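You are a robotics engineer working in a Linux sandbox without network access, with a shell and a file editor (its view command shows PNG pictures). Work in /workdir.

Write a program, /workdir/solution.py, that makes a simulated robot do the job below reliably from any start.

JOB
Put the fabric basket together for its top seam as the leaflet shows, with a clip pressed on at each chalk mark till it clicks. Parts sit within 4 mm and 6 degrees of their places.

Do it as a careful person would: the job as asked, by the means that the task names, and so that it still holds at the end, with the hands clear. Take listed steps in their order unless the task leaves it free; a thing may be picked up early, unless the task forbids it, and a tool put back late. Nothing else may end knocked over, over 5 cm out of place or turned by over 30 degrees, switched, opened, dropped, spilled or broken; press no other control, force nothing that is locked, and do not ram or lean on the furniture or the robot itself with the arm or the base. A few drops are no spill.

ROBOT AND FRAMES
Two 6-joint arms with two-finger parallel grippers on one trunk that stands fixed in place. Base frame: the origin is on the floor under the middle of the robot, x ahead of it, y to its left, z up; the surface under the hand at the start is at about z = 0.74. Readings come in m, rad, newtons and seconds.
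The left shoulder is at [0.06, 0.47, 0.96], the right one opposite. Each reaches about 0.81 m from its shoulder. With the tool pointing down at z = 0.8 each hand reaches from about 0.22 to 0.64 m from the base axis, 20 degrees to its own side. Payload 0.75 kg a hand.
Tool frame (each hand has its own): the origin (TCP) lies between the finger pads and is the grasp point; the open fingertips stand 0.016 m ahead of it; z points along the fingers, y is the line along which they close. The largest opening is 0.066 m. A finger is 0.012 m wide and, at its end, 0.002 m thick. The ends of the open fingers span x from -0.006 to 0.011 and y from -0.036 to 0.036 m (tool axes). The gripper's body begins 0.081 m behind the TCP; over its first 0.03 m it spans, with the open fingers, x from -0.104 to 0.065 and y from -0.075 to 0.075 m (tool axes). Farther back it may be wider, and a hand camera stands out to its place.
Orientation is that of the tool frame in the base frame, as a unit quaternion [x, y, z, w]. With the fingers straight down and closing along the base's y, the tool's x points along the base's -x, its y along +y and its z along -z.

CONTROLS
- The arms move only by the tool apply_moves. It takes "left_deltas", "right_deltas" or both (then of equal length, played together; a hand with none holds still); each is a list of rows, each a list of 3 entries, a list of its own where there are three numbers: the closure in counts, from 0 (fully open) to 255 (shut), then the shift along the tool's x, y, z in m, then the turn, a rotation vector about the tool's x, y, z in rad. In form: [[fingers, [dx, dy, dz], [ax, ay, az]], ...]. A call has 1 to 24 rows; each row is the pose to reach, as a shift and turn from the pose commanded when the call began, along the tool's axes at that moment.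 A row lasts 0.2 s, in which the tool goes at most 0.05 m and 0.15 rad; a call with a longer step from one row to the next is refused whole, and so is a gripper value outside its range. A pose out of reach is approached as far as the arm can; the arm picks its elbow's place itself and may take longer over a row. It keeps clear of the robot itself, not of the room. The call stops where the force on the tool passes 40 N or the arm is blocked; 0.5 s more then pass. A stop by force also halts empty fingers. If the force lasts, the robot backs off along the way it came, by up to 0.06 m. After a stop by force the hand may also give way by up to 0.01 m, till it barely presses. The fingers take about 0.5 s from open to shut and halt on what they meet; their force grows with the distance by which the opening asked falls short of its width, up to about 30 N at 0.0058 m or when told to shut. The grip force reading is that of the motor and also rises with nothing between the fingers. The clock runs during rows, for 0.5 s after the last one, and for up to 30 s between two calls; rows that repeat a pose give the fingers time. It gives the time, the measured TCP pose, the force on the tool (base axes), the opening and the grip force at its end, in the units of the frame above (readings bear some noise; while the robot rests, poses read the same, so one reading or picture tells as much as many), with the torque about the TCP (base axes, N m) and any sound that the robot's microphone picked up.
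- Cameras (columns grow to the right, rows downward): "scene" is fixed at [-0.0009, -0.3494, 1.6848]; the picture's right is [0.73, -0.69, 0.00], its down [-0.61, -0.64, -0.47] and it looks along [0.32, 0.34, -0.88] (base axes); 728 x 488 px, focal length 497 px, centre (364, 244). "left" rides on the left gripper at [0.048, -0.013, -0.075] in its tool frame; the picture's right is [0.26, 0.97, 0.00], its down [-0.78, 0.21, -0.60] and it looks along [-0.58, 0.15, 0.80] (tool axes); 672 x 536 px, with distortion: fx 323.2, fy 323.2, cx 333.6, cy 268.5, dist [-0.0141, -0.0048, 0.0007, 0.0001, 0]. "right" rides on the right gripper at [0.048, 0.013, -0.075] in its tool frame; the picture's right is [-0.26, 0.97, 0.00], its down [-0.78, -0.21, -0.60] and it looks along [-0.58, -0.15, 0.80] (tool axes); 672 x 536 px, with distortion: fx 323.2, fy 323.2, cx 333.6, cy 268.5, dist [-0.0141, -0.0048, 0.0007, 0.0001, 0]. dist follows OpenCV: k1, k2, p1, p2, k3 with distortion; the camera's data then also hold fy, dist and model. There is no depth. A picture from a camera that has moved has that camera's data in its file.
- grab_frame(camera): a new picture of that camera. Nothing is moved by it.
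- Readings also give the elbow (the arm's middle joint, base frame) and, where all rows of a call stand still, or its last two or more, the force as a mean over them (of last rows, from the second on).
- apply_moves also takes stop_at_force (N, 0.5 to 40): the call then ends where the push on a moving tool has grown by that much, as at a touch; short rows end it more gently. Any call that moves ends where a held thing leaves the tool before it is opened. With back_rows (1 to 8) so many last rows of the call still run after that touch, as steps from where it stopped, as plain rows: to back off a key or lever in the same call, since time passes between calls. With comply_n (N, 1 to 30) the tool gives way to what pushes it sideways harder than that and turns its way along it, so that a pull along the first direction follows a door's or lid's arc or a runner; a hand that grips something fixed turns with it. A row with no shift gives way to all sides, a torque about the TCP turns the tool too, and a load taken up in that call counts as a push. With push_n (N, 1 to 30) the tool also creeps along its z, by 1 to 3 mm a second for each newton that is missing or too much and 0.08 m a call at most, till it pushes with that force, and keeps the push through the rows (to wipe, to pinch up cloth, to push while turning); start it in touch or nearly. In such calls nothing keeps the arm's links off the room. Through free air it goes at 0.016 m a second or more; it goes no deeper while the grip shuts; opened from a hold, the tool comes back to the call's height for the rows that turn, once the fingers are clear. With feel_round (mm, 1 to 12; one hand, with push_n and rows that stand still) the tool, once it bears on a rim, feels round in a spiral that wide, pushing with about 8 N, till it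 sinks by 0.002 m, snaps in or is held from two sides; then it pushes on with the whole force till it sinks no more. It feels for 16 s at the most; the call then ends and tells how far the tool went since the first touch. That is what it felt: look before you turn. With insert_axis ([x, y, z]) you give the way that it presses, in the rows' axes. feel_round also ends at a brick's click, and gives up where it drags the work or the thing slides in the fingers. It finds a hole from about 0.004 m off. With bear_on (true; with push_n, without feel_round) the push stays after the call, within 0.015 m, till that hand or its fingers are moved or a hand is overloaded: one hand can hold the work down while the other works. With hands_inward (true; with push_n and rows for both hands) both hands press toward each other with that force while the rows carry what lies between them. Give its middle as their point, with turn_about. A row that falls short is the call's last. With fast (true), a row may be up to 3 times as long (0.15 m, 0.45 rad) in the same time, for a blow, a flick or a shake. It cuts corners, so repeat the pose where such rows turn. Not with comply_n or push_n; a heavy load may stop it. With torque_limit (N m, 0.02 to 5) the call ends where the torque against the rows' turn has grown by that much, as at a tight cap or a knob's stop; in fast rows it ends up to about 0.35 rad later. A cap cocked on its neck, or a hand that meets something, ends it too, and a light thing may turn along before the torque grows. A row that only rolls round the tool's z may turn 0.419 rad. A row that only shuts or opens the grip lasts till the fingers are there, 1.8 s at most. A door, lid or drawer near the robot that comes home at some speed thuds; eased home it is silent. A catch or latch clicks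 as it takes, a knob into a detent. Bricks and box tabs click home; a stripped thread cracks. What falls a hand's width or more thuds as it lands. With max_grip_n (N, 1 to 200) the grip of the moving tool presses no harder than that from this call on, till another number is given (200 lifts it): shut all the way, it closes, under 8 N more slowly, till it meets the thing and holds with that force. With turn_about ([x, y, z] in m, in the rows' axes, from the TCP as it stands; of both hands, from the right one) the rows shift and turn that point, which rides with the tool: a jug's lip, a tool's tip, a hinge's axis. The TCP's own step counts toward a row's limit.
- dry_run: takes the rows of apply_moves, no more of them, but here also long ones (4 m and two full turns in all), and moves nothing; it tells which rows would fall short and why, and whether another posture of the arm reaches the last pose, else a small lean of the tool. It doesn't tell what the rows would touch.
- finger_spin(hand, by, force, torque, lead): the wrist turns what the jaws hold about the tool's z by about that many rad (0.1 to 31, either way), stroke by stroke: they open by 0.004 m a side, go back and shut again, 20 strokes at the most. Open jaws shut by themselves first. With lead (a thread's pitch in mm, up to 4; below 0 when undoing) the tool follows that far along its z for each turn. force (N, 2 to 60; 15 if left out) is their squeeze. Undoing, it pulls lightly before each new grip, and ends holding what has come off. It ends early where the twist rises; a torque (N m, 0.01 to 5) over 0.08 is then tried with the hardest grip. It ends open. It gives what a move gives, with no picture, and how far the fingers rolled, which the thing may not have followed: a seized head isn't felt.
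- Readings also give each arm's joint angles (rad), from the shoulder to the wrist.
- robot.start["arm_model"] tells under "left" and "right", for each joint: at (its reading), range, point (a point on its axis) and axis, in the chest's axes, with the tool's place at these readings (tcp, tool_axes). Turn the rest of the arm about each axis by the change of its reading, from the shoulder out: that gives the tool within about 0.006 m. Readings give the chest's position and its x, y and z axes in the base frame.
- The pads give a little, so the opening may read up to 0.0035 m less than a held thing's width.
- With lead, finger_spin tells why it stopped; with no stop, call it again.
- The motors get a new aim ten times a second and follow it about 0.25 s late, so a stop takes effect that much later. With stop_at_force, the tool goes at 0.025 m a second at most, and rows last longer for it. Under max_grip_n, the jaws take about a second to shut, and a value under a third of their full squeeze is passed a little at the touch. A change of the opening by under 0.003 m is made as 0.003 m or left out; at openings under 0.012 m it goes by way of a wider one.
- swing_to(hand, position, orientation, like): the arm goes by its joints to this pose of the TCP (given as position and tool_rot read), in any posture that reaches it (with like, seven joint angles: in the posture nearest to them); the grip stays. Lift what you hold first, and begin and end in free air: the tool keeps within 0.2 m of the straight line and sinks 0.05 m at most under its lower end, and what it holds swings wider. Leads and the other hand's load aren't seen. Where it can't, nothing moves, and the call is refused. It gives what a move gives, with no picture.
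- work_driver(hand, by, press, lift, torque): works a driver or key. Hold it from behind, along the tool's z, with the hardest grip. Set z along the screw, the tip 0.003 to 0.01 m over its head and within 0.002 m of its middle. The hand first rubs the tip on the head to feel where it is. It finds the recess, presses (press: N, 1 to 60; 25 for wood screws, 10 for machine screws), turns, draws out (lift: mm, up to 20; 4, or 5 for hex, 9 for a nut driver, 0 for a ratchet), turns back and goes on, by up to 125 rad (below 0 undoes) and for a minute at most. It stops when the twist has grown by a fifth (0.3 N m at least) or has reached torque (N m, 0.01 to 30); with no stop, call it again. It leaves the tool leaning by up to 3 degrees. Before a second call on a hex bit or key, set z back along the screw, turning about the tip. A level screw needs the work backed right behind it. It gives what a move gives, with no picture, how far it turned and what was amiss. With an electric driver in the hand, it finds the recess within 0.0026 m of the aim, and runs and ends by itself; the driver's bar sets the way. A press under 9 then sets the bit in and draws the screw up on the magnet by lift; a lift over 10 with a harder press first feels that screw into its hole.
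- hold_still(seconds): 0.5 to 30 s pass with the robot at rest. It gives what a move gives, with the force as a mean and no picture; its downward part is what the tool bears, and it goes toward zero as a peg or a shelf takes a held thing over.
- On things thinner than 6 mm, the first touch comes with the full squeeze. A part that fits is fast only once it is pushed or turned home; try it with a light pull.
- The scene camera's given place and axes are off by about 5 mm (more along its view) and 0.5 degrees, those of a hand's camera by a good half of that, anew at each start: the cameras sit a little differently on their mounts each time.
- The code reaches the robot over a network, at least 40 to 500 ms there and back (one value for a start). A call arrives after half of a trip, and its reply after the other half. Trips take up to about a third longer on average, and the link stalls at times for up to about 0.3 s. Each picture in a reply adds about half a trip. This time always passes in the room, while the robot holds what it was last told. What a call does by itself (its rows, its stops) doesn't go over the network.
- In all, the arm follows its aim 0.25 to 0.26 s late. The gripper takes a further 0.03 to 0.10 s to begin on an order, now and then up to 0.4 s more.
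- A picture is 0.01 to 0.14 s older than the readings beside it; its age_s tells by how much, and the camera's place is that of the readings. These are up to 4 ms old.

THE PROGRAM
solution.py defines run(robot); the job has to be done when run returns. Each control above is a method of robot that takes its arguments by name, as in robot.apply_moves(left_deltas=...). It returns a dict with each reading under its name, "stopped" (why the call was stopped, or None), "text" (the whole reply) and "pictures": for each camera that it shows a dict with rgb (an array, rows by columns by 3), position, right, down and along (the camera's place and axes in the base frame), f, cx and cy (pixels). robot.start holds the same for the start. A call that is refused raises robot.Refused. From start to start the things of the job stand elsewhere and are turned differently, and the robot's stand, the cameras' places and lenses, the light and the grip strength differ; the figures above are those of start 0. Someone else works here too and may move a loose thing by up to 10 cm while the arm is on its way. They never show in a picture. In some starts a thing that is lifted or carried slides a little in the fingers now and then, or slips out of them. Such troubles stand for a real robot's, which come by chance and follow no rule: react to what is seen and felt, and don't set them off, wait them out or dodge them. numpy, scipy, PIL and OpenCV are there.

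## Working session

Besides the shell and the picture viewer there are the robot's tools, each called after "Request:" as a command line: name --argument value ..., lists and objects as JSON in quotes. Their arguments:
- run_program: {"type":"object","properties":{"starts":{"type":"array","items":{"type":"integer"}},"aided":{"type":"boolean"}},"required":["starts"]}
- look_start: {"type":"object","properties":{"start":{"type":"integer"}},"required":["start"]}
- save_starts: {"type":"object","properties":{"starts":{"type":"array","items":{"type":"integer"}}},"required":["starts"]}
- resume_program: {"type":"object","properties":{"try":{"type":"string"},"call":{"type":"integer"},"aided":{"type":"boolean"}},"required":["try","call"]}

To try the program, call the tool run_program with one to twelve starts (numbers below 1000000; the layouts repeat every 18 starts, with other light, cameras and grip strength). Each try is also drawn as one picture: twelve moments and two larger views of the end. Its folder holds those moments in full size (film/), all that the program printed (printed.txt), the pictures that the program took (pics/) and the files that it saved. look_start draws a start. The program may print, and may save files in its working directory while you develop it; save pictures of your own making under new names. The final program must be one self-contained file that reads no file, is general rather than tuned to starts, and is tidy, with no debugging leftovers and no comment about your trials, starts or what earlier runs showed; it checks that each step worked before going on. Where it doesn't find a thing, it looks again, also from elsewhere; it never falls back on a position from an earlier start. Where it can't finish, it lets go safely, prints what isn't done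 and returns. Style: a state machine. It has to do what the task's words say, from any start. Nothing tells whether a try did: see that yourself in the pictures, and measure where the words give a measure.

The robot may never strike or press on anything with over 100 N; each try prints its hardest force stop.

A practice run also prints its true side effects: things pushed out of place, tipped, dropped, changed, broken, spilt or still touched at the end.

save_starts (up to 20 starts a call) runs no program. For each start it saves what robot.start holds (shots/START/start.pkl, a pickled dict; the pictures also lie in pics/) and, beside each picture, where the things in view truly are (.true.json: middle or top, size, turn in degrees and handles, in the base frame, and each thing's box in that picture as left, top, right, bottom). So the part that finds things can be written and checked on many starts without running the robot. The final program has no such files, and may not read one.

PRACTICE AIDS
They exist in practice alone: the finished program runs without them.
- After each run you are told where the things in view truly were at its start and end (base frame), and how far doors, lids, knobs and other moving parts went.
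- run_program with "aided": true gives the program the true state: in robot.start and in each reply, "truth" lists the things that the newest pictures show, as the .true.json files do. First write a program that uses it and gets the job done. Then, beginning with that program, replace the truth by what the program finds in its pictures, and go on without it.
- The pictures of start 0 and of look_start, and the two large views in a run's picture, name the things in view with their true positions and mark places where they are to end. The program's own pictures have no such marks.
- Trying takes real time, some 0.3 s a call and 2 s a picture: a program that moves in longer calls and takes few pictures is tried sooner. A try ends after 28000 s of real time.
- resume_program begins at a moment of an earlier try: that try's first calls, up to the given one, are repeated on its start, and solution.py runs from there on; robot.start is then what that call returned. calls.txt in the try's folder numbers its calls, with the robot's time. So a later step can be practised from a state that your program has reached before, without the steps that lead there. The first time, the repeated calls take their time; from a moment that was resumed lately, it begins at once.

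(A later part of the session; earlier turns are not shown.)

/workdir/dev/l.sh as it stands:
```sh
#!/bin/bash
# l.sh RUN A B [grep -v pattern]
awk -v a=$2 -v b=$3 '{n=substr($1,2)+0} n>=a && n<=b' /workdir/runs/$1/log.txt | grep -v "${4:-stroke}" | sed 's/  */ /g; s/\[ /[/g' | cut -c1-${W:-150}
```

```bash
cd /workdir && cat src/e_arm.py
```

```text
# ---------------------------------------------------------------- the arms

SHOULDER = {'left': np.array([0.06, 0.47, 0.96]), 'right': np.array([0.06, -0.47, 0.96])}
FLANGE = np.array([[0, 0, 1], [0, 1, 0], [-1, 0, 0.0]])
UPPER, ELBOW_OFFSET, FOREARM, HAND = 0.3, 0.0596, 0.3, 0.1997
LIMITS = np.array([[-2.9, 2.9], [-1.7, 1.15], [0.55, 3.0], [-2.0, 2.0], [0.3, 2.12], [-2.96, 2.96]])
STICKING = np.array([0.0026, 0.0102, 0.0078, 0.004, 0.0037, 0.003])  # rad that an aim must lead a joint to move it
STIFFNESS = np.array([300, 300, 300, 100, 100, 100])  # N m / rad


def joints_for(side, pose):
    """The six joint angles for a tool pose; a pose too far away gives a stretched elbow."""
    w = pose.p - HAND * pose.R[:, 2] - SHOULDER[side]
    swing, r = np.arctan2(w[1], w[0]), np.hypot(w[0], w[1])
    link, kink = np.hypot(ELBOW_OFFSET, UPPER), np.arctan2(ELBOW_OFFSET, UPPER)
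    bend = np.arccos(np.clip((w @ w - link ** 2 - FOREARM ** 2) / (2 * link * FOREARM), -1, 1))
    lift = np.arctan2(r, w[2]) - np.arctan2(FOREARM * np.sin(bend), link + FOREARM * np.cos(bend)) - kink
    M = (rz(swing) @ ry(lift + bend + kink - np.pi / 2)).T @ pose.R @ FLANGE.T
    return np.array([swing, lift, bend + kink, np.arctan2(M[1, 0], -M[2, 0]),
                     np.arccos(np.clip(M[0, 0], -1, 1)), np.arctan2(M[0, 1], M[0, 2])])


def pose_at(side, q):
    upper, fore = rz(q[0]) @ ry(q[1]), rz(q[0]) @ ry(q[1] + q[2] - np.pi / 2)
    R = fore @ rx(q[3]) @ ry(q[4]) @ rx(q[5]) @ FLANGE
    return Pose(SHOULDER[side] + upper @ [ELBOW_OFFSET, 0, UPPER] + FOREARM * fore[:, 0] + HAND * R[:, 2], R)


class Setback(Exception):
    """A step didn't work out."""


class Blocked(Setback):
    """A move was out of reach or was stopped on its way."""


class Astray(Setback):
    """The basket isn't seen where it stood."""


class Arm:
    """One arm. Poses are true ones: the joints' offsets are learned from what its camera sees."""

    def __init__(self, robot, side, scene):
        self.robot, self.side, self.scene = robot, side, scene
        self.offset = np.zeros(6)
        self.mount = camera_mount(side)
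        self.mounts, self.sightings = [], []
        self.grip, self.gentle, self.load, self.held, self.heard = 0, False, None, None, ''
        self.take(robot.start)
        self.restart()
        self.balance = white_balance(robot.start['pictures'][side], side)
        self.learn_mount(robot.start['pictures'][side])

    def call(self, control, **arguments):
        try:
            return getattr(self.robot, control)(**arguments)
        except self.robot.Refused as refusal:
            self.want = self.aim - self.bias
            raise Blocked(str(refusal)) from refusal

    def take(self, reply):
        read = Pose(reply[self.side + '_position'], Rotation.from_quat(reply[self.side + '_tool_rot']).as_matrix())
        self.q = joints_for(self.side, read)
        self.gap = reply[self.side + '_finger_gap']
        self.force = np.array(reply[self.side + '_wrist_force'])
        self.heard += str(reply.get('heard') or '')

    def restart(self):
        """Takes the measured joints as the commanded ones."""
        self.want, self.aim = self.q.copy(), self.q.copy()
        self.way, self.bias, self.biases = np.zeros(6), np.zeros(6), []

    @property
    def now(self):
        return pose_at(self.side, self.q + self.offset)

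    @property
    def goal(self):
        return pose_at(self.side, self.want + self.offset)

    def joints(self, pose):
        return joints_for(self.side, pose) - self.offset

    def leeway(self, *poses):
        """How far (rad) the joints stay inside their working range at the poses; negative out of reach."""
        q = np.array([self.joints(pose) for pose in poses])
        return min((q - LIMITS[:, 0]).min(), (LIMITS[:, 1] - q).min())

    def room(self, pose, obstacles):
        """The room to spare around the hand, the elbow and the load, which may droop."""
        q = self.joints(pose)
        carried = pose.inv()(SHOULDER[self.side] + rz(q[0]) @ ry(q[1]) @ [0, 0, UPPER] + 0.035 * np.vstack([np.eye(3), -np.eye(3)]))
        if self.load:
            load = self.held(self.load.P[::len(self.load.P) // 150 + 1])
            carried = np.vstack([carried, load - 0.2 * np.outer(np.linalg.norm(load, axis=1), pose.R[2])])
        return clearance(pose, round(self.gap, 3), obstacles, carried)

    # ------------------------------------------------------------ moving

    def aims_for(self, path):
        """The aims that make the joints follow a path: each leads its joint by the friction's share."""
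        aims = []
        for q in path:
            self.way = np.clip(self.way + (q - self.want) / 0.001, -1, 1)
            self.want = q
            aims.append(q + self.bias + STICKING * self.way)
        return aims

    def send(self, aims, **options):
        """Plays joint aims, one a row; steps that are too long for a row are split."""
        path, last = [], self.aim
        for q in aims:
            far, angle = pose_at(self.side, last).apart(pose_at(self.side, q))
            n = int(max(far / 0.045, angle / 0.135, np.abs(q - last).max() / 0.2)) + 1
            path += [last + (q - last) * (i + 1) / n for i in range(n)]
            last = q
        for first in range(0, len(path), 24):
            part = path[first:first + 24]
            back = pose_at(self.side, self.aim).inv()
            steps = [back * pose_at(self.side, q) for q in part]
            rows = [[self.grip, s.p.tolist(), turn_of(s.R).tolist()] for s in steps]
            reply = self.call('apply_moves', **{self.side + '_deltas': rows}, **options)
            self.take(reply)
            DEV.setdefault('moves', []).append((DEV['robot'].n, self.side, np.array([self.aim] + part), self.q, self.force, self.grip, self.want))  #D
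            self.aim = part[-1]
            if reply['stopped']:
                self.restart()
                raise Blocked(reply['stopped'])
            if 'out of reach' in reply['text'] or np.abs(self.q - self.aim).max() > 0.1:
                self.reset_aim()
                raise Blocked('the arm has fallen short')

    def reset_aim(self):
        """After a row that fell short, the commanded pose is unknown: a short swing upward sets it anew."""
        self.restart()
        q = self.joints(self.raised(self.goal, self.goal.p[2] + 0.02))
        pose = pose_at(self.side, q)
        self.take(self.call('swing_to', hand=self.side, position=pose.p.tolist(), like=np.insert(q, 2, 0).tolist(),
                            orientation=Rotation.from_matrix(pose.R).as_quat().tolist()))
        self.want = self.aim = q

    def straight(self, start, pose, step):
        if self.leeway(pose) < min(-0.05, self.leeway(start)):
            raise Blocked('out of reach')
        far, angle = start.apart(pose)
        n = int(max(far, 0.25 * angle) / step) + 1
        return [self.joints(start.toward(pose, (i + 1) / n)) for i in range(n)]

    def line(self, *poses, step=0.02, **options):
        """Straight moves through the poses, with at most `step` metres a row."""
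        path = sum((self.straight(a, b, step) for a, b in zip((self.goal,) + poses, poses)), [])
        self.send(self.aims_for(path), **options)

    def raised(self, pose, height):
        """The pose at a height or above it, drawn toward the shoulder where reach demands it."""
        high = pose.shifted(0, 0, max(0, height - pose.p[2]))
        inward = unit((SHOULDER[self.side] - pose.p) * [1, 1, 0])
        need = min(0, self.leeway(pose))
        return max((high.shifted(inward * d) for d in np.arange(0, 0.2, 0.005)), key=lambda p: min(need, self.leeway(p)))

    def rise(self, by, step=0.008):
        self.line(self.raised(self.goal, self.goal.p[2] + by), step=step)

    def travel(self, pose, step=0.035):
        """Up to the lowest height that is free, across by the joints and down again."""
        start, obstacles = self.goal, self.scene.obstacles(self)
        for height in np.arange(min(start.p[2], pose.p[2]), 1.07, 0.015):
            ends = self.raised(start, height), self.raised(pose, height)
            a, b = self.joints(ends[0]), self.joints(ends[1])
            n = int(max(ends[0].apart(ends[1])[0], 0.27 * np.abs(a - b).max()) / step) + 1
            across = [a + (b - a) * i / n for i in range(n + 1)]
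            if all(self.room(pose_at(self.side, q + self.offset), obstacles) > 0.015 for q in across):
                break
        up, down = self.straight(start, ends[0], step), self.straight(ends[1], pose, step)
        aims = self.aims_for(up)
        if self.biases:
            self.bias = min(self.biases, key=lambda known: np.abs(known[0] - down[-1]) @ [2, 2, 2, 1, 1, 0.3])[1]
        self.send(aims + self.aims_for(across[1:] + down))

    def arrive(self, pose, point=(0, 0, 0), within=0.001, weights=np.diag([1, 1, 0.6]), rise=0.02, tries=3):
        """Comes down onto a pose by a short stroke, which friction lets repeat well, till `point` is on its place."""
        q, top = self.joints(pose), self.raised(pose, pose.p[2] + rise)
        onward = np.where(self.joints(pose.shifted(0, 0, -0.01)) - q > -0.0005, 1, -1)
        run_up = onward * np.array([0.005, 0.003, 0.005, 0.008, 0.006, 0.012])
        shoulder = np.eye(6)[1] * (onward[1] > 0) * np.clip(0.024 - (q - self.joints(top))[1], 0, 0.024)
        stroke = [self.joints(top.toward(pose, s)) - (1 - s) * run_up - (1 - s) ** 2 * shoulder
                  for s in (0, 0.22, 0.45, 0.67, 0.86, 1)]
        for gain in [0.85] + [0.55] * (tries - 1):
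            self.send(self.aims_for(self.straight(self.goal, top, 0.02)[:-1] + stroke[:1] + stroke))
            now = self.now
            miss, twist = pose(point) - now(point), turn_of(pose.R @ now.R.T)
            log('      stroke', (weights @ miss) * 1000, twist * 1000)  #D
            if np.linalg.norm(weights @ miss) < within and np.linalg.norm(twist) < 0.009 or miss[2] < -0.007 and self.force[2] > 9:
                break
            twist *= ramp(np.linalg.norm(twist), 0.002, 0.008)
            self.bias = self.bias + gain * (self.joints(pose.turned(turn(twist), pose(point)).shifted(miss)) - q)
        self.biases = [(q, self.bias)] + self.biases[:40]
        if np.linalg.norm(miss) > 0.006:
            self.bias, self.biases = np.zeros(6), []
            raise Blocked('something is in the way')

    def sink(self, *poses, step=0.002, **options):
        """Goes down through the poses; a setback if the load stays behind."""
        self.line(*poses, step=step, **options)
        log('      sink', (self.now.p - self.goal.p) * 1000, turn_of(self.now.R @ self.goal.R.T) * 1000, self.force)  #D
        if self.now.apart(self.goal)[0] > 0.003 and self.force[2] > 5.5:
            raise Blocked('it does not go in')

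    def press(self, *newtons):
        """Pushes straight down with one force after the other, a row each."""
        drop = np.array([self.goal.p[2] - pose_at(self.side, self.want + self.offset + 1e-4 * e).p[2] for e in np.eye(6)])
        rest, = self.aims_for([self.want])
        self.send([rest + force * drop / 1e-4 / STIFFNESS for force in newtons])

    def fingers(self, gap):
        grip = int(round(255 * (1 - gap / OPEN)))
        if gap > 0:
            self.load = self.held = None
        if grip != self.grip:
            self.grip = grip
            self.send([self.aim] * 2, **({'max_grip_n': 200} if self.gentle else {}))
            self.gentle = False

    def close_on(self, thickness):
        """Shuts the fingers in small steps, so that they don't knock what they meet."""
        gaps = np.r_[thickness + np.array([0.0101, 0.0067, 0.0033, 0]), 0, 0]
        rows = [[int(round(255 * (1 - gap / OPEN))), [0, 0, 0], [0, 0, 0]] for gap in gaps]
        self.grip = 255
        self.take(self.call('apply_moves', **{self.side + '_deltas': rows}))

    def squeeze(self, newtons):
        """Limits the grip's force till the fingers move next."""
        self.gentle = True
        self.send([self.aim] * 2, max_grip_n=newtons)

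    @property
    def holding(self):
        return self.load is not None and self.gap > 0.0006

    # ------------------------------------------------------------ looking

    def look(self):
        picture = self.call('grab_frame', camera=self.side)['pictures'][self.side]
        if self.gap > 0.064 and len(self.mounts) < 7:
            self.learn_mount(picture)
        shot = Shot(picture, self.now * self.mount, self.balance)
        shot.q = self.q
        hide_fingers(shot, self.now, self.gap)
        return shot

    def learn_mount(self, picture):
        mount, share = find_mount(picture, self.side, self.gap)
        if share > 0.5:
            nominal = camera_mount(self.side).R
            self.mounts.append(np.r_[mount.p, turn_of(mount.R @ nominal.T)])
            x = np.median(self.mounts, 0)
            self.mount = Pose(x[:3], turn(x[3:]) @ nominal)

    def learn(self, shot, pose, level, height, name):
        """Refits the joints' offsets to all sightings of upright things, which stood still under one name."""
        seen = shot.camera.inv() * pose * Pose([0, 0, height])
        self.sightings.append((name, level + height, shot.q, seen))

        def misses(offset):
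            groups = {}
            for key, z, q, seen in self.sightings:
                groups.setdefault(key, []).append((pose_at(self.side, q + offset) * self.mount * seen, z))
            out = [offset / 0.025]
            for group in groups.values():
                v = np.array([np.r_[T.p - [0, 0, z], T.R[:2, 2], wrap(T.yaw - group[0][0].yaw, np.pi)] for T, z in group])
                out.append(((v - np.median(v, 0) * [1, 1, 0, 0, 0, 1]) / [0.001, 0.001, 0.001, 0.007, 0.007, 0.004]).ravel())
            return np.concatenate(out)

        self.offset = least_squares(misses, self.offset, loss='soft_l1', x_scale=0.01, max_nfev=15).x
        shot.camera = pose_at(self.side, shot.q + self.offset) * self.mount
        return shot.camera * seen * Pose([0, 0, -height])

    def view(self, point, distance, yaw, slant):
        """The tool pose that shows a point in the free part of the picture, looking along yaw, slant from upright."""
        R = rz(yaw) @ ry(rad(25) - slant) @ DOWN
        sight = unit(self.mount.R @ [0, -0.2, 1])
        return Pose(point - R @ (self.mount.p + distance * sight), R)

    def look_at(self, point, distance, swing=0.0, slant=25, screens=()):
        """Looks at a point past some screens, swung (degrees) from the shoulder's line of sight, as far as there is room."""
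        outward, obstacles = np.arctan2(*(point - SHOULDER[self.side])[1::-1]), self.scene.obstacles(self)
        changes = [(a, b, c) for a in range(-180, 180, 20) for b in range(-25, 40, 5) for c in (1, 1.25, 1.6)]
        for a, b, c in sorted(changes, key=lambda x: np.hypot(x[0] / 2, x[1]) + 45 * (x[2] - 1)):
            pose = self.view(point, distance * c, outward + rad(swing + a), rad(slant + b))
            sight = np.linspace(point, pose(self.mount.p), 20)[2:]
            if any(model.depth_in(place.inv()(sight)).max() > -0.004 for model, place in screens):
                continue
            if self.leeway(pose, pose.shifted(0, 0, 0.02)) > 0.08 and self.room(pose, obstacles) > 0.018:
                self.travel(pose)
                return self.look()
        raise Blocked('there is no place to look from')
```

```bash
cd /workdir && W=170 dev/l.sh 043_start1008 0 200 | head -90
```

```text
[0] STATE survey t=0
[3] locate rack 0 0.78 211 [402.42 -202.4 742.66] yaw -2.8 lean [0.88 -1.77]
[5] locate rack 1 0.79 262 [400.06 -204.44 741.39] yaw -2.6 lean [1.24 -1.89]
[5] learn [409.37 -216.01 740.03] yaw -2.0 lean [0.09 -0.06] [0. 0.38 0.26 -2.19 -0.08 0.02]
[7] locate rack 0 0.77 218 [410.58 -217.1 738.75] yaw -2.0 lean [0.44 -0.19]
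[7] learn [407.87 -218.25 739.38] yaw -1.8 lean [0.37 -0.19] [0. -0.2 0.89 -2.2 -0.18 -0.18]
[10] locate rack 0 0.79 238 [406.55 -216.41 739.5 ] yaw -1.9 lean [-0.05 0.01]
[10] learn [406.17 -216.36 739.79] yaw -1.4 lean [0.03 -0.02] [0.01 -0.33 1.02 -2.13 -0.16 -0.66]
[12] locate rack 0 0.89 229 [404.16 -217.05 740.7 ] yaw -1.2 lean [0.23 -0.29]
[12] learn [403.87 -217.66 740.39] yaw -1.1 lean [0.31 -0.1 ] [0.01 -0.26 0.91 -2.11 0.07 -0.78]
[14] locate shell 0 0.91 194 [439.12 57.93 740.13] yaw 86.2 lean [-0.31 -0.15]
[17] locate shell 0 0.99 222 [432.82 75.82 747.23] yaw 86.1 lean [-0.5 -1.72]
[17] learn [431.36 61.91 740.12] yaw 86.4 lean [0.02 -0.15] [-0. 0.92 0.1 -1.43 -1.9 -0.07]
[19] locate shell 0 0.99 246 [435.58 56.93 739.67] yaw 86.3 lean [-0.02 -0.67]
[19] learn [436.9 54.1 739.28] yaw 87.5 lean [-0.05 -0.51] [-0.04 1.96 -1.71 -1.49 -1.29 -1.32]
[21] locate shell 0 0.98 244 [439.25 58.91 736.88] yaw 87.8 lean [0.29 0.02]
[21] learn [437.23 62.2 740.46] yaw 87.8 lean [0.21 -0.01] [0. 0.94 -0.65 -1.42 -1.35 -1.35]
[23] locate shell 0 0.97 225 [438.91 62.11 736.45] yaw 88.0 lean [-0.25 -0.15]
[23] learn [438.95 62.5 739.99] yaw 87.6 lean [-0.41 -0.2 ] [0.01 0.47 -0.61 -1.42 -1.04 -0.9 ]
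[23] STATE take_insert t=52
[25] locate lining 0 0.93 153 [473.73 361.22 751.91] yaw 81.0 lean [-0.06 0.31]
[28] before 0.90 138 [2.96 -0.17 0.81] rot [-0.16 0.31 0.02]
[31] grasp [54.3 62.3 88. ] rot [180. -0. 0.] [-0.77 2.72 -3.4 ] rot [-0.73 -0.05 -0.17] 0.002
[32] STATE put_insert t=72
[34] in hand 0.50 38 [-0.18 0.21 -0.25] rot [0.18 0.01 0.08]
[34] SETBACK in put_insert: the part does not hang in the hand as it should
[34] STATE recover t=77
[35] STATE put_insert t=80
[37] in hand 0.51 39 [-0.2 0.44 -0.68] rot [0.33 0.09 0.05]
[37] SETBACK in put_insert: the part does not hang in the hand as it should
[37] STATE recover t=81
[43] STATE take_insert t=95
[45] locate lining 0 0.94 153 [469. 362.39 754.59] yaw 81.5 lean [-0.09 0.33]
[48] before 0.45 54 [1.59 9.14 -2.89] rot [0.38 0.05 0.04]
[48] SETBACK in take_insert: the lining is no longer there
[48] STATE recover t=104
[49] STATE take_insert t=106
[52] locate lining 0 0.97 172 [462.99 410.22 754.54] yaw 81.2 lean [0.3 0.07]
[54] locate lining 1 0.94 149 [462.96 408.86 755.71] yaw 81.5 lean [-0.09 0.17]
[57] before 0.75 126 [2.63 -0.3 -0.17] rot [-0.16 -0.14 -0.13]
[60] grasp [54.3 62.3 88. ] rot [180. -0. 0.] [0.83 1.35 -2.24] rot [0.07 0.22 0.28] 0.002
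[61] STATE put_insert t=132
[63] in hand 0.58 48 [4.7 0.3 -0.88] rot [0.56 -0.32 0.9 ]
[63] SETBACK in put_insert: the part does not hang in the hand as it should
[63] STATE recover t=137
[69] STATE take_insert t=151
[71] locate lining 0 0.96 149 [459.36 412.73 755.3 ] yaw 81.9 lean [-0.06 0.25]
[74] before 0.69 118 [-2.59 -0.29 1.56] rot [0.04 0.38 -0.12]
[76] grasp [54.3 62.3 88. ] rot [180. -0. 0.] [0.06 0.53 -1.65] rot [0.04 -0.09 0.24] 0.002
[77] STATE put_insert t=169
[79] in hand 0.53 43 [-3.06 3.89 -1.75] rot [2.13 0.97 0.05]
[79] SETBACK in put_insert: the part does not hang in the hand as it should
[79] STATE recover t=175
[80] STATE put_insert t=177
[82] in hand 0.49 40 [-3.08 3.99 -2.18] rot [2.12 0.83 -0.07]
[82] SETBACK in put_insert: the part does not hang in the hand as it should
[82] STATE recover t=179
[88] STATE take_insert t=193
[90] locate lining 0 0.94 145 [456.19 414.78 755.49] yaw 82.7 lean [-0.15 0.18]
[93] before 0.75 129 [3.5 -0.5 -0.19] rot [-0.13 -0.17 -0.2 ]
[95] grasp [54.3 62.3 88. ] rot [180. -0. 0.] [-0.2 1.02 -1.23] rot [-0.1 0.05 0.07] 0.0021
[96] STATE put_insert t=210
[98] in hand 0.50 42 [3.68 0.62 -1.8 ] rot [0.63 -0.23 0.63]
[98] SETBACK in put_insert: the part does not hang in the hand as it should
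[98] STATE recover t=215
[99] STATE put_insert t=218
[101] in hand 0.49 41 [3.7 0.85 -1.71] rot [0.74 -0.15 0.59]
[101] SETBACK in put_insert: the part does not hang in the hand as it should
[101] STATE recover t=219
[107] STATE take_insert t=234
[109] locate lining 0 0.87 137 [451.79 415.36 754.64] yaw 82.1 lean [0.37 0.32]
[112] before 0.70 123 [-2.78 0.14 2.07] rot [0.18 0.36 0.61]
[115] grasp [54.3 62.3 88. ] rot [180. -0. 0.] [-0.09 -0.27 -1.24] rot [-0.11 0.07 0.09] 0.0021
[116] STATE put_insert t=253
[118] in hand 0.49 41 [-0.67 3.36 -1.68] rot [1.81 0.34 0.02]
[118] SETBACK in put_insert: the part does not hang in the hand as it should
[118] STATE recover t=258
```

```bash
cd /workdir && cat src/b_vision.py
```

```text
# ---------------------------------------------------------------- pictures

def ramp(x, low, high):
    return np.clip((x - low) / (high - low), 0, 1)


class Shot:
    """A picture with its camera model and soft colour classes."""

    def __init__(self, picture, camera=None, balance=(1, 1, 1)):
        self.rgb = picture['rgb'] * np.array(balance, np.float32)
        self.h, self.w = self.rgb.shape[:2]
        u, _, v = np.linalg.svd(np.column_stack([picture[k] for k in ('right', 'down', 'along')]))
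        self.read = Pose(picture['position'], u @ v)
        self.camera = camera or self.read
        self.f = np.array([picture['f'], picture.get('fy', picture['f'])])
        self.c = np.array([picture['cx'], picture['cy']]) - 0.5
        self.dist = np.array(picture.get('dist', np.zeros(5)), float)
        self.free = np.ones((self.h, self.w), np.float32)
        self.maps = {}

    def distort(self, x):
        k1, k2, p1, p2, k3 = self.dist
        a, b = x[..., 0], x[..., 1]
        r2 = np.minimum(a * a + b * b, 4.0)
        k = 1 + r2 * (k1 + r2 * (k2 + r2 * k3))
        return np.stack([a * k + 2 * p1 * a * b + p2 * (r2 + 2 * a * a),
                         b * k + p1 * (r2 + 2 * b * b) + 2 * p2 * a * b], -1)

    def project(self, points):
        x = (points - self.camera.p) @ self.camera.R
        return self.distort(x[..., :2] / np.maximum(x[..., 2:], 1e-3)) * self.f + self.c

    def rays(self, pixels):
        seen = (np.asarray(pixels, float) - self.c) / self.f
        x = seen.copy()
        for _ in range(4):
            x += seen - self.distort(x)
        return unit(np.concatenate([x, np.ones_like(x[..., :1])], -1) @ self.camera.R.T)

    def on_level(self, pixels, z):
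        d = self.rays(pixels)
        return self.camera.p + d * (z - self.camera.p[2]) / np.minimum(d[..., 2:], -1e-3)

    def sample(self, image, pixels):
        at = np.asarray(pixels, np.float32)
        rows = at.reshape(-1, at.shape[-2] if at.ndim > 2 else 1, 2)
        got = cv2.remap(image, rows, None, cv2.INTER_LINEAR, borderMode=cv2.BORDER_CONSTANT)
        return got.reshape(at.shape[:-1] + image.shape[2:])

    def uncovered(self, things):
        """The part of the picture that neither the fingers nor some things hide."""
        free = self.free.copy()
        for model, pose in things:
            for at in np.clip(self.project(pose(model.corners)), -2000, 2000):
                cv2.fillConvexPoly(free, cv2.convexHull(np.round(at).astype(np.int32)), 0)
        return free

    def colour(self, name):
        if name not in self.maps:
            r, g, b = cv2.split(cv2.GaussianBlur(self.rgb, (0, 0), 0.7))
            top = np.maximum(np.maximum(r, g), b) + 8
            if name == 'red':
                m = ramp((r - g) / top, 0.16, 0.3) * ramp((g - b) / np.maximum(r - b, 1), 0.5, 0.3)
            elif name == 'deep red':
                m = self.colour('red') * ramp((r - g) / top, 0.15, 0.45)
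            elif name == 'lit red':
                m = (r - g / 2) / 70
            elif name == 'pink':
                m = ramp((r + b - 2 * g) / top, -0.02, 0.2)
            elif name == 'green':
                m = ramp((g - r) / top, 0.02, 0.2) * ramp((g - b) / top, 0.06, 0.17)
            elif name == 'stripes':
                level = np.log(r + 15)
                slope = np.hypot(cv2.Sobel(level, -1, 1, 0), cv2.Sobel(level, -1, 0, 1))
                busy = cv2.medianBlur(np.clip(400 * slope, 0, 255).astype(np.uint8), 11)
                m = ramp(busy, 32.0, 70.0) * ramp(cv2.GaussianBlur((r - b) / top, (0, 0), 2), 0.27, 0.17)
            elif name == 'felt':
                m = ramp((r - b) / top, 0.2, 0.05) * ramp(g / np.percentile(g[self.free > 0], 70), 0.85, 0.65)
            elif name == 'cool':
                m = ramp((r - g) / top, 0.4, 0.0)
            elif name == 'warm':
                m = ramp((r - b) / top, 0.0, 0.4)
            elif name == 'light':
                m = np.log(g + 12) / 1.2
            self.maps[name] = m.astype(np.float32)
        return self.maps[name]


CORNERS = np.array([[x, y, z] for x in (-0.5, 0.5) for y in (-0.5, 0.5) for z in (0, 1)])
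BOX_EDGES = np.array([(a, b) for a in range(8) for b in range(a) if a ^ b in (1, 2, 4)])


class Model:
    """A rigid thing made of blocks (given in mm), with the outline samples that a camera may see of it."""

    def __init__(self, spacing=4.0):
        self.spacing = spacing
        self.blocks, self.rows = [], []

    def block(self, low, high, kind, rounding=0.0, outline='xyz', margin=0.0, spacing=None, place=Pose()):
        low, high, r = np.minimum(low, high), np.maximum(low, high), rounding
        self.blocks.append((place((low + high) / 2) / 1000, (high - low) / 2000, place.R, kind))
        for axis in ['xyz'.index(a) for a in outline]:
            i, j = (axis + 1) % 3, (axis + 2) % 3
            for si in (-1, 1):
                for sj in (-1, 1):
                    a = np.zeros(3)
                    a[i] = high[i] - r if si > 0 else low[i] + r
                    a[j] = high[j] - r if sj > 0 else low[j] + r
                    b = a.copy()
                    a[axis], b[axis] = low[axis] + r + margin, high[axis] - r - margin
                    self.edge(place(a), place(b), si * place.R[:, i], sj * place.R[:, j], r, kind, spacing)
        return self

    def edge(self, a, b, n1, n2, r, kind, spacing=None):
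        """An edge between faces with the normals n1 and n2, rounded with radius r about a-b."""
        a, b = np.array(a, float), np.array(b, float)
        n = max(1, int(round(np.linalg.norm(b - a) / (spacing or self.spacing))))
        for s in (np.arange(n) + 0.5) / n:
            self.rows.append(((a + s * (b - a)) / 1000, unit(b - a), n1, n2, r / 1000, kind))

    def done(self):
        self.P, self.T, self.N1, self.N2, self.r, self.of = (np.array(c) for c in zip(*self.rows))
        self.middle, self.half, self.axes, self.kind = (np.array(c) for c in zip(*self.blocks))
        self.corners = self.middle[:, None] + ((2 * CORNERS - [0, 0, 1]) * self.half[:, None]) @ self.axes.transpose(0, 2, 1)
        self.bounds = np.array([self.corners.min((0, 1)), self.corners.max((0, 1))])
        return self

    def hit(self, origin, d):
        """Distance to, and kind of, the first block along each ray."""
        start = np.einsum('bi,bij->bj', origin - self.middle, self.axes)
        way = (d @ self.axes).transpose(1, 0, 2)
        inv = 1 / np.where(np.abs(way) < 1e-9, 1e-9, way)
        t1, t2 = (-self.half - start) * inv, (self.half - start) * inv
        near, far = np.minimum(t1, t2).max(2), np.maximum(t1, t2).min(2)
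        near = np.where((near < far) & (near > 0), near, np.inf)
        first = near.argmin(1)
        depth = near[np.arange(len(d)), first]
        return depth, np.where(np.isfinite(depth), self.kind[first], '')

    def depth_in(self, points):
        """How deep each point lies in the model; outside, minus its distance."""
        d = np.abs(((points[None] - self.middle[:, None]) @ self.axes)) - self.half[:, None]
        return -(np.linalg.norm(np.maximum(d, 0), axis=2) + np.minimum(d.max(2), 0)).min(0)


# What tells the inner side of an outline from its outer side: a colour class and its sign.
CONTRAST = {('red', ''): ('red', 1), ('red', 'cloth'): ('cool', -1), ('red', 'gap'): ('light', 1),
            ('chalk', 'red'): ('cool', 1), ('chalk', 'rim'): ('cool', 1), ('rim', ''): ('lit red', 1),
            ('cloth', ''): (None, 0), ('cloth', 'red'): ('cool', 1),
            ('cloth', 'gap'): ('light', 1), ('tab', 'red'): ('cool', 1), ('green', ''): ('green', 1),
            ('card', ''): (None, 0), ('card', 'red'): ('cool', 1), ('card', 'wood'): ('warm', -1),
            ('card', 'gap'): ('light', 1), ('card', 'felt'): ('light', 1),
            ('strap', ''): ('pink', 1), ('strap', 'red'): (None, 0),
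            ('wood', 'felt'): ('warm', 1), ('felt', 'wood'): ('warm', -1)}


def outline(shot, model, pose, others=()):
    """The visible outline samples: model points, picture places, outward normals, contrasts."""
    eye = pose.inv()(shot.camera.p)
    view = unit(model.P - eye)
    rim = (view * model.N1).sum(1) * (view * model.N2).sum(1) < 0
    T, r, of = model.T[rim], model.r[rim], model.of[rim]
    out = unit(np.cross(T, view[rim]))
    out *= np.sign((out * (model.N1 + model.N2)[rim]).sum(1))[:, None]
    P = model.P[rim] + r[:, None] * out
    if len(P) == 0:
        return P, P[:, :2], P[:, :2], []
    at = shot.project(pose(P))
    along = shot.project(pose(P + 0.001 * T)) - at
    normal = unit(along[:, ::-1] * [1, -1])
    normal *= np.sign((normal * (shot.project(pose(P + 0.001 * out)) - at)).sum(1))[:, None]
    depth = np.linalg.norm(P - eye, axis=1)
    keep = (shot.sample(shot.free, at) > 0.99) & (np.linalg.norm(along, axis=1) > 0.05 / depth)
    keep &= (pose(P) - shot.camera.p) @ shot.camera.R[:, 2] > 0.02
    P, of, at, normal, depth, out, r = (x[keep] for x in (P, of, at, normal, depth, out, r))
    sides = []
    for offset in (-0.0003 + 0 * r, 0.0004 + 0.42 * r + 0.002 * depth):
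        rays = unit(pose(P + offset[:, None] * out) - shot.camera.p)
        best, kind = np.full(len(P), np.inf), np.full(len(P), '', 'U8')
        for thing, place in ((model, pose),) + tuple(others):
            t, k = thing.hit(place.inv()(shot.camera.p), rays @ place.R)
            kind, best = np.where(t < best, k, kind), np.minimum(t, best)
        sides.append((best, kind))
    (near, inner), (beside, outer) = sides
    rules = [CONTRAST.get((a, b), CONTRAST.get((a, '')) if a != b else None) for a, b in zip(of, outer)]
    keep = (inner == of) & (near > depth - 0.02) & (beside > depth - 0.004)
    keep &= np.array([x is not None for x in rules], bool)
    return P[keep], at[keep], normal[keep], [x for x, k in zip(rules, keep) if k]


def edge_scores(shot, at, normal, rules, reach):
    """Along each sample's normal, in half pixels: the offsets, how well an edge fits there, and the colours."""
    s = np.arange(-reach - 3, reach + 3.25, 0.5)
    tangent = normal[:, ::-1] * [1, -1]
    lines = [at[:, None] + s[None, :, None] * normal[:, None] + k * tangent[:, None] for k in (-1, 0, 1)]
    rgb = sum(shot.sample(shot.rgb, x) for x in lines) / 3
    a, b = rgb[:, 5:-7], rgb[:, 7:-5]
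    change = np.linalg.norm(b - a, axis=2) / (0.5 * (a + b).max(2) + 25)
    score = np.tanh(4 * change) + 0.3 * np.minimum(change, 1)
    for name in {r[0] for r in rules} - {None}:
        rows = np.array([r[0] == name for r in rules])
        sign = np.array([r[1] for r in rules])[rows, None]
        m = sum(shot.sample(shot.colour(name), x[rows]) for x in lines) / 3
        drop = sign * (m[:, 2:-10] + m[:, 4:-8] - m[:, 8:-4] - m[:, 10:-2]) / 2
        score[rows] = score[rows] * 0.6 * ramp(drop, -0.15, 0.3) + 0.5 * ramp(drop, 0, 0.9)
    return s[6:-6], score * (shot.sample(shot.free, lines[1])[:, 6:-6] > 0.99), rgb


def find_edges(shot, at, normal, rules, reach):
    """For each sample, the offset of the best edge along its normal, and how clear that edge is."""
    s, score, rgb = edge_scores(shot, at, normal, rules, reach)
    best = (score * np.exp(-0.5 * (s / (1.2 * reach)) ** 2)).argmax(1)
    rows = np.arange(len(at))
    clear = score[rows, best] * (best > 0) * (best < len(s) - 1)
    window = rgb[rows[:, None], best[:, None] + np.arange(13)]
    across = unit(window[:, 9:12].mean(1) - window[:, 1:4].mean(1))
    slope = np.maximum((np.diff(window, axis=1) * across[:, None]).sum(2), 0) ** 2 + 1e-6
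    place = (np.arange(12) - 5.5) / 2
    offset = np.zeros(len(at))
    for _ in range(3):
        weight = slope * np.exp(-0.5 * ((place - offset[:, None]) / 1.3) ** 2)
        offset = (weight * place).sum(1) / weight.sum(1)
    return s[best] + offset, clear


def best_shift(s, score, J, middle, spread):
    """The small move that puts the most samples on edges at once, by a narrowing random search."""
    chance = np.random.default_rng(0)
    cover = np.linalg.inv(J.T @ J / len(J) / (0.4 * s[-1]) ** 2 + np.diag(spread ** -2))
    x, rows = np.zeros(6), np.arange(len(J))
    for _ in range(9):
        tries = x + chance.standard_normal((500, 6)) @ np.linalg.cholesky(cover).T
        tries[0] = x
        blur = np.clip(0.35 * np.sqrt(((J @ cover) * J).sum(1).mean()), 0.5, 4)
        wide = cv2.dilate(score, np.ones((1, 2 * int(blur) + 1)))
        soft = np.pad(cv2.GaussianBlur(wide, (0, 1), blur, sigmaY=0.1), ((0, 0), (1, 1)))
        cells = np.clip(np.round(2 * (tries @ J.T - s[0])).astype(int) + 1, 0, len(s) + 1)
        merit = 0.6 * soft[rows, cells].sum(1) - 0.5 * (((tries - middle) / spread) ** 2).sum(1)
        elite = tries[np.argsort(-merit)[:20]]
        x = 0.5 * (elite[0] + elite.mean(0))
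        cover = 0.2 * cover + 0.8 * (elite - x).T @ (elite - x) / len(elite)
    return x


class Fit:
    """A fitted pose, with the share and number of the outline samples that lie on edges."""

    def __init__(self, pose, share=0.0, count=0):
        self.pose, self.share, self.count = pose, share, count

    def merit(self, penalty=2.0):
        """The samples that lie on edges, less a multiple of those that don't."""
        return self.count * (1 + penalty - penalty / self.share) if self.count else -np.inf


def fit_outline(shot, model, pose, spread, reaches=(14, 6), others=(), anchor=None, pivot=(0, 0, 0)):
    """Moves a model until its outline lies on the picture's edges.

    spread: how far it may plausibly lie from the anchor, along (m) and about (rad) its own axes at the pivot.
    reaches: the widths (pixels) of the searches before the fine fit.
    """
    centre, spread = Pose(pivot), np.array(spread, float)
    anchor = (anchor or pose) * centre
    result = Fit(pose)

    def slopes():
        now = shot.project(pose(P))
        ways = list(np.eye(3)) + [np.cross(e, P - centre.p) for e in np.eye(3)]
        off = (pose * centre).inv() * anchor
        return now, np.stack([((shot.project(pose(P + 1e-5 * d)) - now) * normal).sum(1) / 1e-5 for d in ways], 1), \
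            np.r_[off.p, turn_of(off.R)]

    for stage, reach in enumerate(tuple(reaches) + (2.5, 2)):
        P, at, normal, rules = outline(shot, model, pose, others)
        if len(P) < 8:
            return Fit(pose)
        if stage < len(reaches):
            s, score, _ = edge_scores(shot, at, normal, rules, reach)
            x = best_shift(s, score.astype(np.float32), *slopes()[1:], spread)
            pose = pose * centre * Pose(x[:3], turn(x[3:])) * centre.inv()
            continue
        offset, clear = find_edges(shot, at, normal, rules, reach)
        goal = at + offset[:, None] * normal
        trust = ramp(clear, 0.1, 0.5)
        for width in (2.0, 1.3, 0.9, 0.7):
            now, J, middle = slopes()
            miss = ((goal - now) * normal).sum(1)
            weight = trust / (1 + (miss / width) ** 2) ** 2 / (0.5 + width) ** 2
            x = np.linalg.solve(J.T @ (J * weight[:, None]) + np.diag(spread ** -2),
                                J.T @ (weight * miss) + middle / spread ** 2)
            pose = pose * centre * Pose(x[:3], turn(x[3:])) * centre.inv()
        good = (np.abs(miss) < 1.2) & (trust > 0.3)
        result = Fit(pose, good.mean(), int(good.sum()))
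        result.debug = (now, goal, good, P, miss, normal)  #D
    return result


def box_sums(shot, images, size, places, level):
    """Sums of quarter-size images over the silhouettes of an upright box at many places (x, y, yaw), in m2."""
    c = CORNERS * size
    cos, sin = np.cos(places[:, 2:]), np.sin(places[:, 2:])
    corners = np.stack([places[:, :1] + cos * c[:, 0] - sin * c[:, 1], places[:, 1:2] + sin * c[:, 0] + cos * c[:, 1],
                        level + c[:, 2] + 0 * cos], -1)
    depth = (corners - shot.camera.p) @ shot.camera.R[:, 2]
    at = (shot.project(corners) / 4).astype(np.float32)
    h, w = images[0].shape
    top, bottom = np.clip(at[..., 1].min(1), 0, h - 0.01), np.clip(at[..., 1].max(1), 0, h - 0.01)
    rows = top[:, None] + (bottom - top)[:, None] * np.linspace(0.04, 0.96, 12, dtype=np.float32)
    a, b = at[:, BOX_EDGES[:, 0], None], at[:, BOX_EDGES[:, 1], None]
    t = (rows[:, None] - a[..., 1]) / (b[..., 1] - a[..., 1] + 1e-4)
    x, crossed = a[..., 0] + t * (b[..., 0] - a[..., 0]), (t >= 0) & (t <= 1)
    left = np.clip(np.where(crossed, x, w).min(1), 0, w).round().astype(int)
    right = np.maximum(np.clip(np.where(crossed, x, 0).max(1), 0, w).round().astype(int), left)
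    scale = (bottom - top) * (4 * depth.mean(1) / shot.f[0]) ** 2 * (depth.min(1) > 0.03)
    totals = [np.pad(image.cumsum(1), ((0, 0), (1, 0))) for image in images]
    return [(total[rows.astype(int), right] - total[rows.astype(int), left]).mean(1) * scale for total in totals]


def search_box(shots, colour, size, level, around, reach, count=3):
    """The likeliest places of an upright box of some colour, within reach of a point."""
    size, halo = np.array(size), np.array([0.04, 0.04, 0.03])
    images = [[cv2.resize(m, None, fx=0.25, fy=0.25, interpolation=cv2.INTER_AREA)
               for m in (shot.colour(colour) * shot.free, shot.free)] for shot in shots]

    def merit(places):
        total = 0
        for shot, pair in zip(shots, images):
            inside, area = box_sums(shot, pair, size, places, level)
            wide, = box_sums(shot, pair[:1], size + halo, places, level - 0.015)
            total = total + inside - 0.4 * area - 0.5 * (wide - inside)
        return total

    def grid(xs, yaws):
        return np.stack(np.meshgrid(xs, xs, yaws), -1).reshape(-1, 3)

    places = grid(np.arange(-reach, reach + 0.01, 0.025), rad(np.arange(0, 180, 22.5))) + [around[0], around[1], 0]
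    merits, found = merit(places), []
    for _ in range(count):
        best = places[merits.argmax()]
        merits[(np.hypot(*(places - best)[:, :2].T) < 0.06) & (np.abs(wrap(places[:, 2] - best[2], np.pi)) < 0.6)] = -1
        for step in (0.008, 0.003):
            near = best + grid(np.arange(-2, 3) * step, np.arange(-2, 3) * step * 15)
            best = near[merit(near).argmax()]
        found.append(flat(best[0], best[1], level, best[2]))
    return found


class Patch:
    """The part of a picture around a point, as evidence for a green thing: 1 for, -1 against, 0 where it may be hidden."""

    def __init__(self, shot, point, per_mm, others=()):
        self.shot, self.point, self.half = shot, point, int(50 * per_mm)
        self.reach = int(27 * per_mm)
        distance = np.linalg.norm(point - shot.camera.p)
        self.step = shot.f[0] / ((point - shot.camera.p) @ shot.camera.R[:, 2]) / 1000 / per_mm
        self.centre = shot.project(point)
        cells = np.arange(-self.half, self.half + 1)
        at = self.centre + self.step * np.stack(np.meshgrid(cells, cells), -1)
        self.green, seen = shot.sample(shot.colour('green'), at), shot.sample(shot.free, at)
        rays = shot.rays(at[::3, ::3])
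        for model, pose in others:
            depth, _ = model.hit(pose.inv()(shot.camera.p), rays.reshape(-1, 3) @ pose.R)
            level = shot.camera.p[2] + depth * rays[..., 2].ravel()
            hidden = ((depth < distance + 0.004) & (level > point[2] - 0.012)).reshape(rays.shape[:2])
            seen = seen * (1 - cv2.resize(cv2.dilate(hidden.astype(np.float32), np.ones((2, 2))), seen.shape))
        self.evidence = (self.green - (1 - self.green) * seen).astype(np.float32)
        self.area = per_mm ** -2

    def silhouette(self, model, pose, half):
        mask = np.zeros((2 * half + 1,) * 2, np.uint8)
        for at in (self.shot.project(pose(model.corners)) - self.centre) / self.step + half:
            cv2.fillConvexPoly(mask, cv2.convexHull(np.round(8 * at).astype(np.int32)), 1, cv2.LINE_8, 3)
        return mask.astype(np.float32)

    def scores(self, model, poses, shifts, slack):
        """The evidence (mm2) inside the silhouette, for each pose and each shift of it; slack is in cells."""
        at = (self.shot.project(self.point + shifts) - self.centre) / self.step + self.half - self.reach
        sums = (cv2.matchTemplate(self.evidence, self.silhouette(model, pose, self.reach), cv2.TM_CCORR) for pose in poses)
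        return self.area * np.array([self.shot.sample(cv2.dilate(s, np.ones((2 * slack + 1,) * 2)), at) for s in sums])

    def overlap(self, model, pose):
        """The share of the silhouette and of the green just around it on which both agree."""
        mask = self.silhouette(model, pose, self.half)
        near = cv2.dilate(mask, np.ones((self.reach // 3,) * 2))
        both = (mask * self.green).sum()
        return both / ((mask * np.abs(self.evidence)).sum() + ((near - mask) * self.green).sum() + 30 / self.area)


def best_match(patches, model, poses, shifts, slack=0, bonus=0.0):
    """The pose, shifted, whose silhouettes agree best with all patches, and its number."""
    scores = sum(patch.scores(model, poses, shifts, slack) for patch in patches) + bonus
    i, j = np.unravel_index(scores.argmax(), scores.shape)
    return poses[i].shifted(shifts[j]), i


def lattice(reach, step, a=(1, 0, 0), b=(0, 1, 0)):
    s = np.arange(-reach, reach + step / 2, step)
    return (s[:, None, None] * a + s[None, :, None] * b).reshape(-1, 3)
```

```bash
cd /workdir && ls runs/043_start1008 | grep -E "d00(2[5-9]|3[0-7]|63|79)" ; cat dev/mont.py; cat dev/lib.py | head -70; cat src/c_models.py | head -90
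```

```text
d0025_lining.jpg
d0025_lining.pkl
d0028_before.jpg
d0028_before.pkl
d0034_held.jpg
d0034_held.pkl
d0037_held.jpg
d0037_held.pkl
d0063_held.jpg
d0063_held.pkl
d0079_held.jpg
d0079_held.pkl
import cv2,sys,numpy as np
def mont(fs,out,cols=2,scale=1.0,rot=True,label=True,crop=None):
    ims=[]
    for f in fs:
        i=cv2.imread(f) if isinstance(f,str) else f
        if crop: i=i[crop[1]:crop[3],crop[0]:crop[2]]
        if rot and not (isinstance(f,str) and 'scene' in f): i=cv2.rotate(i,cv2.ROTATE_180)
        i=cv2.resize(i,None,fx=scale,fy=scale,interpolation=cv2.INTER_CUBIC if scale>1 else cv2.INTER_AREA)
        if label and isinstance(f,str): cv2.putText(i,f.split('/')[-1][:-4],(5,18),0,0.55,(0,255,255),2)
        ims.append(i)
    H=max(i.shape[0] for i in ims);W=max(i.shape[1] for i in ims)
    rows=(len(ims)+cols-1)//cols
    M=np.zeros((H*rows,W*cols,3),np.uint8)
    for k,i in enumerate(ims): M[k//cols*H:k//cols*H+i.shape[0],k%cols*W:k%cols*W+i.shape[1]]=i
    cv2.imwrite(out,M)
if __name__=='__main__':
    import argparse
    a=argparse.ArgumentParser();a.add_argument('fs',nargs='+');a.add_argument('-c',type=int,default=2);a.add_argument('-s',type=float,default=1);a.add_argument('-o',default='v/a.png');a.add_argument('-n',action='store_true');a.add_argument('--crop',default=None)
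    a=a.parse_args();mont(a.fs,a.o,a.c,a.s,not a.n,crop=[int(x) for x in a.crop.split(',')] if a.crop else None)
import json, glob, pickle, sys, os, time
for _f in sorted(glob.glob('/workdir/src/*.py')): exec(compile(open(_f).read(), _f, 'exec'))
np.set_printoptions(precision=2, suppress=True, linewidth=220)
sys.path.insert(0,'/workdir/dev')
from mont import mont
def load(f):
    p = json.load(open(f.replace('.png', '.json'))); p['rgb'] = cv2.imread(f)[:, :, ::-1].copy(); return p
def draw(shot, fit, k=2, crop=True, pad=25):
    im = cv2.resize(shot.rgb[:, :, ::-1].astype(np.uint8), None, fx=k, fy=k, interpolation=cv2.INTER_CUBIC)
    fits = fit if isinstance(fit, list) else [fit]; allp=[]
    for f in fits:
        if not hasattr(f, 'debug'): continue
        now, goal, good = f.debug[:3]; allp.append(now)
        for a, g in zip(now, good):
            cv2.circle(im, tuple(((a + 0.5) * k * 16 - 8).astype(int).tolist()), 18, (0, 255, 0) if g else (255, 0, 255), -1, cv2.LINE_AA, 4)
    if crop and allp:
        now=np.vstack(allp); lo = np.maximum((now.min(0) - pad) * k, 0).astype(int); hi = ((now.max(0) + pad) * k).astype(int)
        im = im[lo[1]:hi[1], lo[0]:hi[0]]
    return im
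def tile(ims, out='/workdir/v/a.png', cols=3, size=(620,500), rot=True):
    o=[]
    for i in ims:
        s=min(size[0]/i.shape[1],size[1]/i.shape[0]); o.append(cv2.resize(i,None,fx=s,fy=s,interpolation=cv2.INTER_AREA if s<1 else cv2.INTER_CUBIC))
    mont(o,out,cols,1.0,rot)
def things(s):
    T={}
    for c in ['scene','left','right']:
        for t in json.load(open(f'/workdir/shots/{s}/pics/000_{c}.true.json'))['things']: T[(t['name'],tuple(t['centre']))]=t
    return list(T.values())
def true_pose(t): return flat(t['centre'][0],t['centre'][1],t['foot_top_z'][0],rad(t['yaw']))
def pp(T): return f"{T.p*1000} yaw {np.degrees(T.yaw):.1f} lean {np.degrees(T.R[:2,2])}"
def mounted(f, side, mt, gap=0.066):
    p=load(f); sh=Shot(p); tool=sh.read*camera_mount(side).inv(); sh.camera=tool*mt; hide_fingers(sh,tool,gap); return sh
def best_fit(shot,model,T,prior=(0.015,)*3+(0.04,)*3,others=()):
    return fit_outline(shot,model,T,prior,(30,14,6),others=others)
def refine(make,x,steps,shots,its=3):
    x=np.array(x,float)
    def cost(x,keep=False):
        m=make(*x); c=[]
        for s in shots:
            f=fit_outline(s[0],m,s[1],(0.03,)*3+(0.1,)*3,reaches=())
            c.append(np.mean(np.minimum(f.debug[4]**2,2.5)))
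            if keep: s[1]=f.pose
        return np.mean(c)
    cost(x,True); c0=cost(x,True); print(c0)
    for it in range(its):
        for i,st in enumerate(steps):
            if not st: continue
            e=np.eye(len(x))[i]*st; a,b=cost(x-e),cost(x+e); cur=a+b-2*c0
            t=np.clip((a-b)/(2*cur),-2,2) if cur>0 else np.sign(a-b)
            c=cost(x+t*e)
            if c<c0: x=x+t*e; c0=c
        c0=cost(x,True); print(x,c0,flush=True)
    return x
def undraw(f):
    d,P=pickle.load(open(f,'rb')); sh=Shot.__new__(Shot); sh.__dict__=d; sh.rgb,sh.free=[(cv2.imdecode(x,-1) if x.ndim==1 else x).astype(np.float32) for x in (sh.rgb,sh.free)]; sh.camera=Pose(*d['camera'])
    return sh,[Pose(*p) for p in P]
def rectify(shot,T,xr,yr,z,k=16,plane='xy',grid=5):
    xs=np.arange(xr[0],xr[1],1/k); ys=np.arange(yr[1],yr[0],-1/k); X,Y=np.meshgrid(xs,ys); Z=np.full_like(X,z)
    P=np.stack({'xy':[X,Y,Z],'xz':[X,Z,Y],'yz':[Z,X,Y]}[plane],-1)/1000
    at=shot.project(T(P)).astype(np.float32)
    im=cv2.remap(shot.rgb[:,:,::-1].astype(np.uint8),at,None,cv2.INTER_CUBIC); im=((im/255.)**0.75*255).astype(np.uint8)
    for x in range(int(np.ceil(xr[0])),int(xr[1])):
        u=int((x-xr[0])*k); cv2.line(im,(u,0),(u,12 if x%grid==0 else 5),(0,255,255))
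        if x%grid==0: cv2.putText(im,str(x),(u-10,26),0,0.4,(0,255,255)); 
    for y in range(int(np.ceil(yr[0])),int(yr[1])):
        v=int((yr[1]-y)*k); cv2.line(im,(0,v),(12 if y%grid==0 else 5,v),(0,255,255))
        if y%grid==0: cv2.putText(im,str(y),(14,v+4),0,0.4,(0,255,255))
    for x in range(int(np.ceil(xr[0])),int(xr[1])):
        for y in range(int(np.ceil(yr[0])),int(yr[1])):


# ---------------------------------------------------------------- the parts (mm, origin under the middle)

TABLE, BOARD, RAIL, MAT, RIM = 0.74, 0.748, 0.753, 0.748, 0.1
MARKS = (-63, -21, 21, 63)
CLIP_RAILS, SLOTS = (-108, -48), (12, 66, 116)


def add_shell(m):
    m.block((-94, -69, 0), (94, 69, 4), 'red', outline='')
    for s in (-1, 1):
        m.block((-92, s * 70, 0.4), (92, s * 67, 100), 'red', 1.4, 'x', 5)
        m.block((s * 95, -67, 0.4), (s * 92, 67, 100), 'red', 1.4, 'y', 5)
        for x in MARKS:
            m.block((x - 1.35, s * 70.4, 72), (x + 1.35, s * 66.6, 100.4), 'chalk', spacing=3)
        for t in (-1, 1):
            m.edge((s * 88.7, t * 63.7, 6), (s * 88.7, t * 63.7, 94), (s, 0, 0), (0, t, 0), 6.3, 'red')
    return m


def mouth_model():
    """The inner edge of the shell's rim, and the chalk marks on it."""
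    m = Model()
    for yaw, along, out in ((0, 87, 68.5), (180, 87, 68.5), (90, 62, 93.5), (270, 62, 93.5)):
        wall = flat(0, 0, 98.6, rad(yaw))
        m.block((-along - 5, out - 1.5, -1.4), (along + 5, out + 1.5, 1.4), 'rim', outline='', place=wall)
        m.edge(wall((-along, out, 0)), wall((along, out, 0)), wall.R @ [0, -0.1, 1], wall.R @ [0, -0.1, -1], 1.4, 'rim', 3)
    for x, s in product(MARKS, (-1, 1)):
        m.block((x - 1.35, s * 70.4, 97), (x + 1.35, s * 66.6, 100.4), 'chalk', outline='y', spacing=1.3)
    return m.done()


def add_lining(m, z=0, ribs='xyz'):
    m.block((-87, -62, z), (87, 62, z + 3), 'cloth', outline='')
    for s in (-1, 1):
        m.block((-87, s * 63.5, z), (87, s * 61, z + 96), 'cloth', 1.1, 'x', 9)
        m.block((s * 88.5, -62, z), (s * 86, 62, z + 96), 'cloth', 1.1, 'y', 9)
        for t in (-1, 1):
            m.block((s * 86.5, t * 63.5, z + 5), (s * 78.5, t * 66.5, z + 94), 'cloth', 1, ribs)
            m.block((s * 88.5, t * 61.5, z + 5), (s * 91.5, t * 53.5, z + 94), 'cloth', 1, ribs)
    return m


def add_pad(m):
    m.block((-83.5, -58.5, 0), (83.5, 58.5, 4), 'red', 1.5, 'xy', 3)
    return m.block((-13, -2, 4), (13, 2, 34), 'tab', 1, spacing=2)


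def basket_model(padded):
    m = add_lining(add_shell(Model()), 4, 'xy')
    for s in (-1, 1):
        m.block((-92, s * 67, 4), (92, s * 63.5, 94), 'gap', outline='')
        m.block((s * 92, -67, 4), (s * 88.5, 67, 94), 'gap', outline='')
    if padded:
        m.block((-83.5, -58.5, 7), (83.5, 58.5, 11), 'red', outline='')
    return m.done()


def rack_model():
    m = Model(8).block((-142.5, -142.5, 0), (142.5, 142.5, 7.9), 'wood', outline='')
    m.block((-140.3, -140.3, 7.9), (140.3, 140.3, 8), 'felt', outline='xy', margin=3)
    for x in CLIP_RAILS:
        m.block((x - 4.2, -119.5, 8), (x + 4.2, 119.5, 32), 'wood', 0.6, 'xyz', 1.5)
    for x in SLOTS:
        for s in (-1, 1):
            m.block((x + s * 1.7, -140, 8), (x + s * 9, 140, 30), 'wood', 0.6, 'y', 2)
    return m.done()


def card_model(length, height):
    return Model(2.5).block((-length / 2, -1, 0), (length / 2, 1, height), 'card', 0.2, margin=0.5).done()


def handle_model():
    m = Model(2.5)
    for s in (-1, 1):
        m.block((s * 32, -1, 0), (s * 52, 1, 52), 'strap', 0.2, 'z', 0.5)
        for t in (-1, 1):
            m.edge((s * 33, t * 0.8, 0.2), (s * 51, t * 0.8, 0.2), (0, t, 0), (0, 0, -1), 0.2, 'strap')
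    for a in rad(np.arange(-85, 90, 10)):
        m.block((-4.6, -1, 32), (4.6, 1, 52), 'strap', 0.2, 'x', 1.5, 3.5, Pose([0, 0, 52], ry(a)))
    return m.done()


def clip_model():
    m = Model(1.5).block((-7, -6, 19), (7, 6, 33), 'green', 0.1).block((-7, -7, 19), (7, 7, 22.75), 'green', 0.1, 'z')
    for s in (-1, 1):
        m.block((-7, s * 5.5, 3), (7, s * 8, 21), 'green', 0.1, 'xz')
        m.block((-7, s * 6.7, 0), (7, s * 8, 3), 'green', 0.1)
```

```bash
cd /workdir && python3 dev/mont.py -c 2 -s 0.9 runs/043_start1008/d0028_before.jpg runs/043_start1008/d0034_held.jpg runs/043_start1008/d0063_held.jpg runs/043_start1008/d0079_held.jpg
```

```text
(no output)
```

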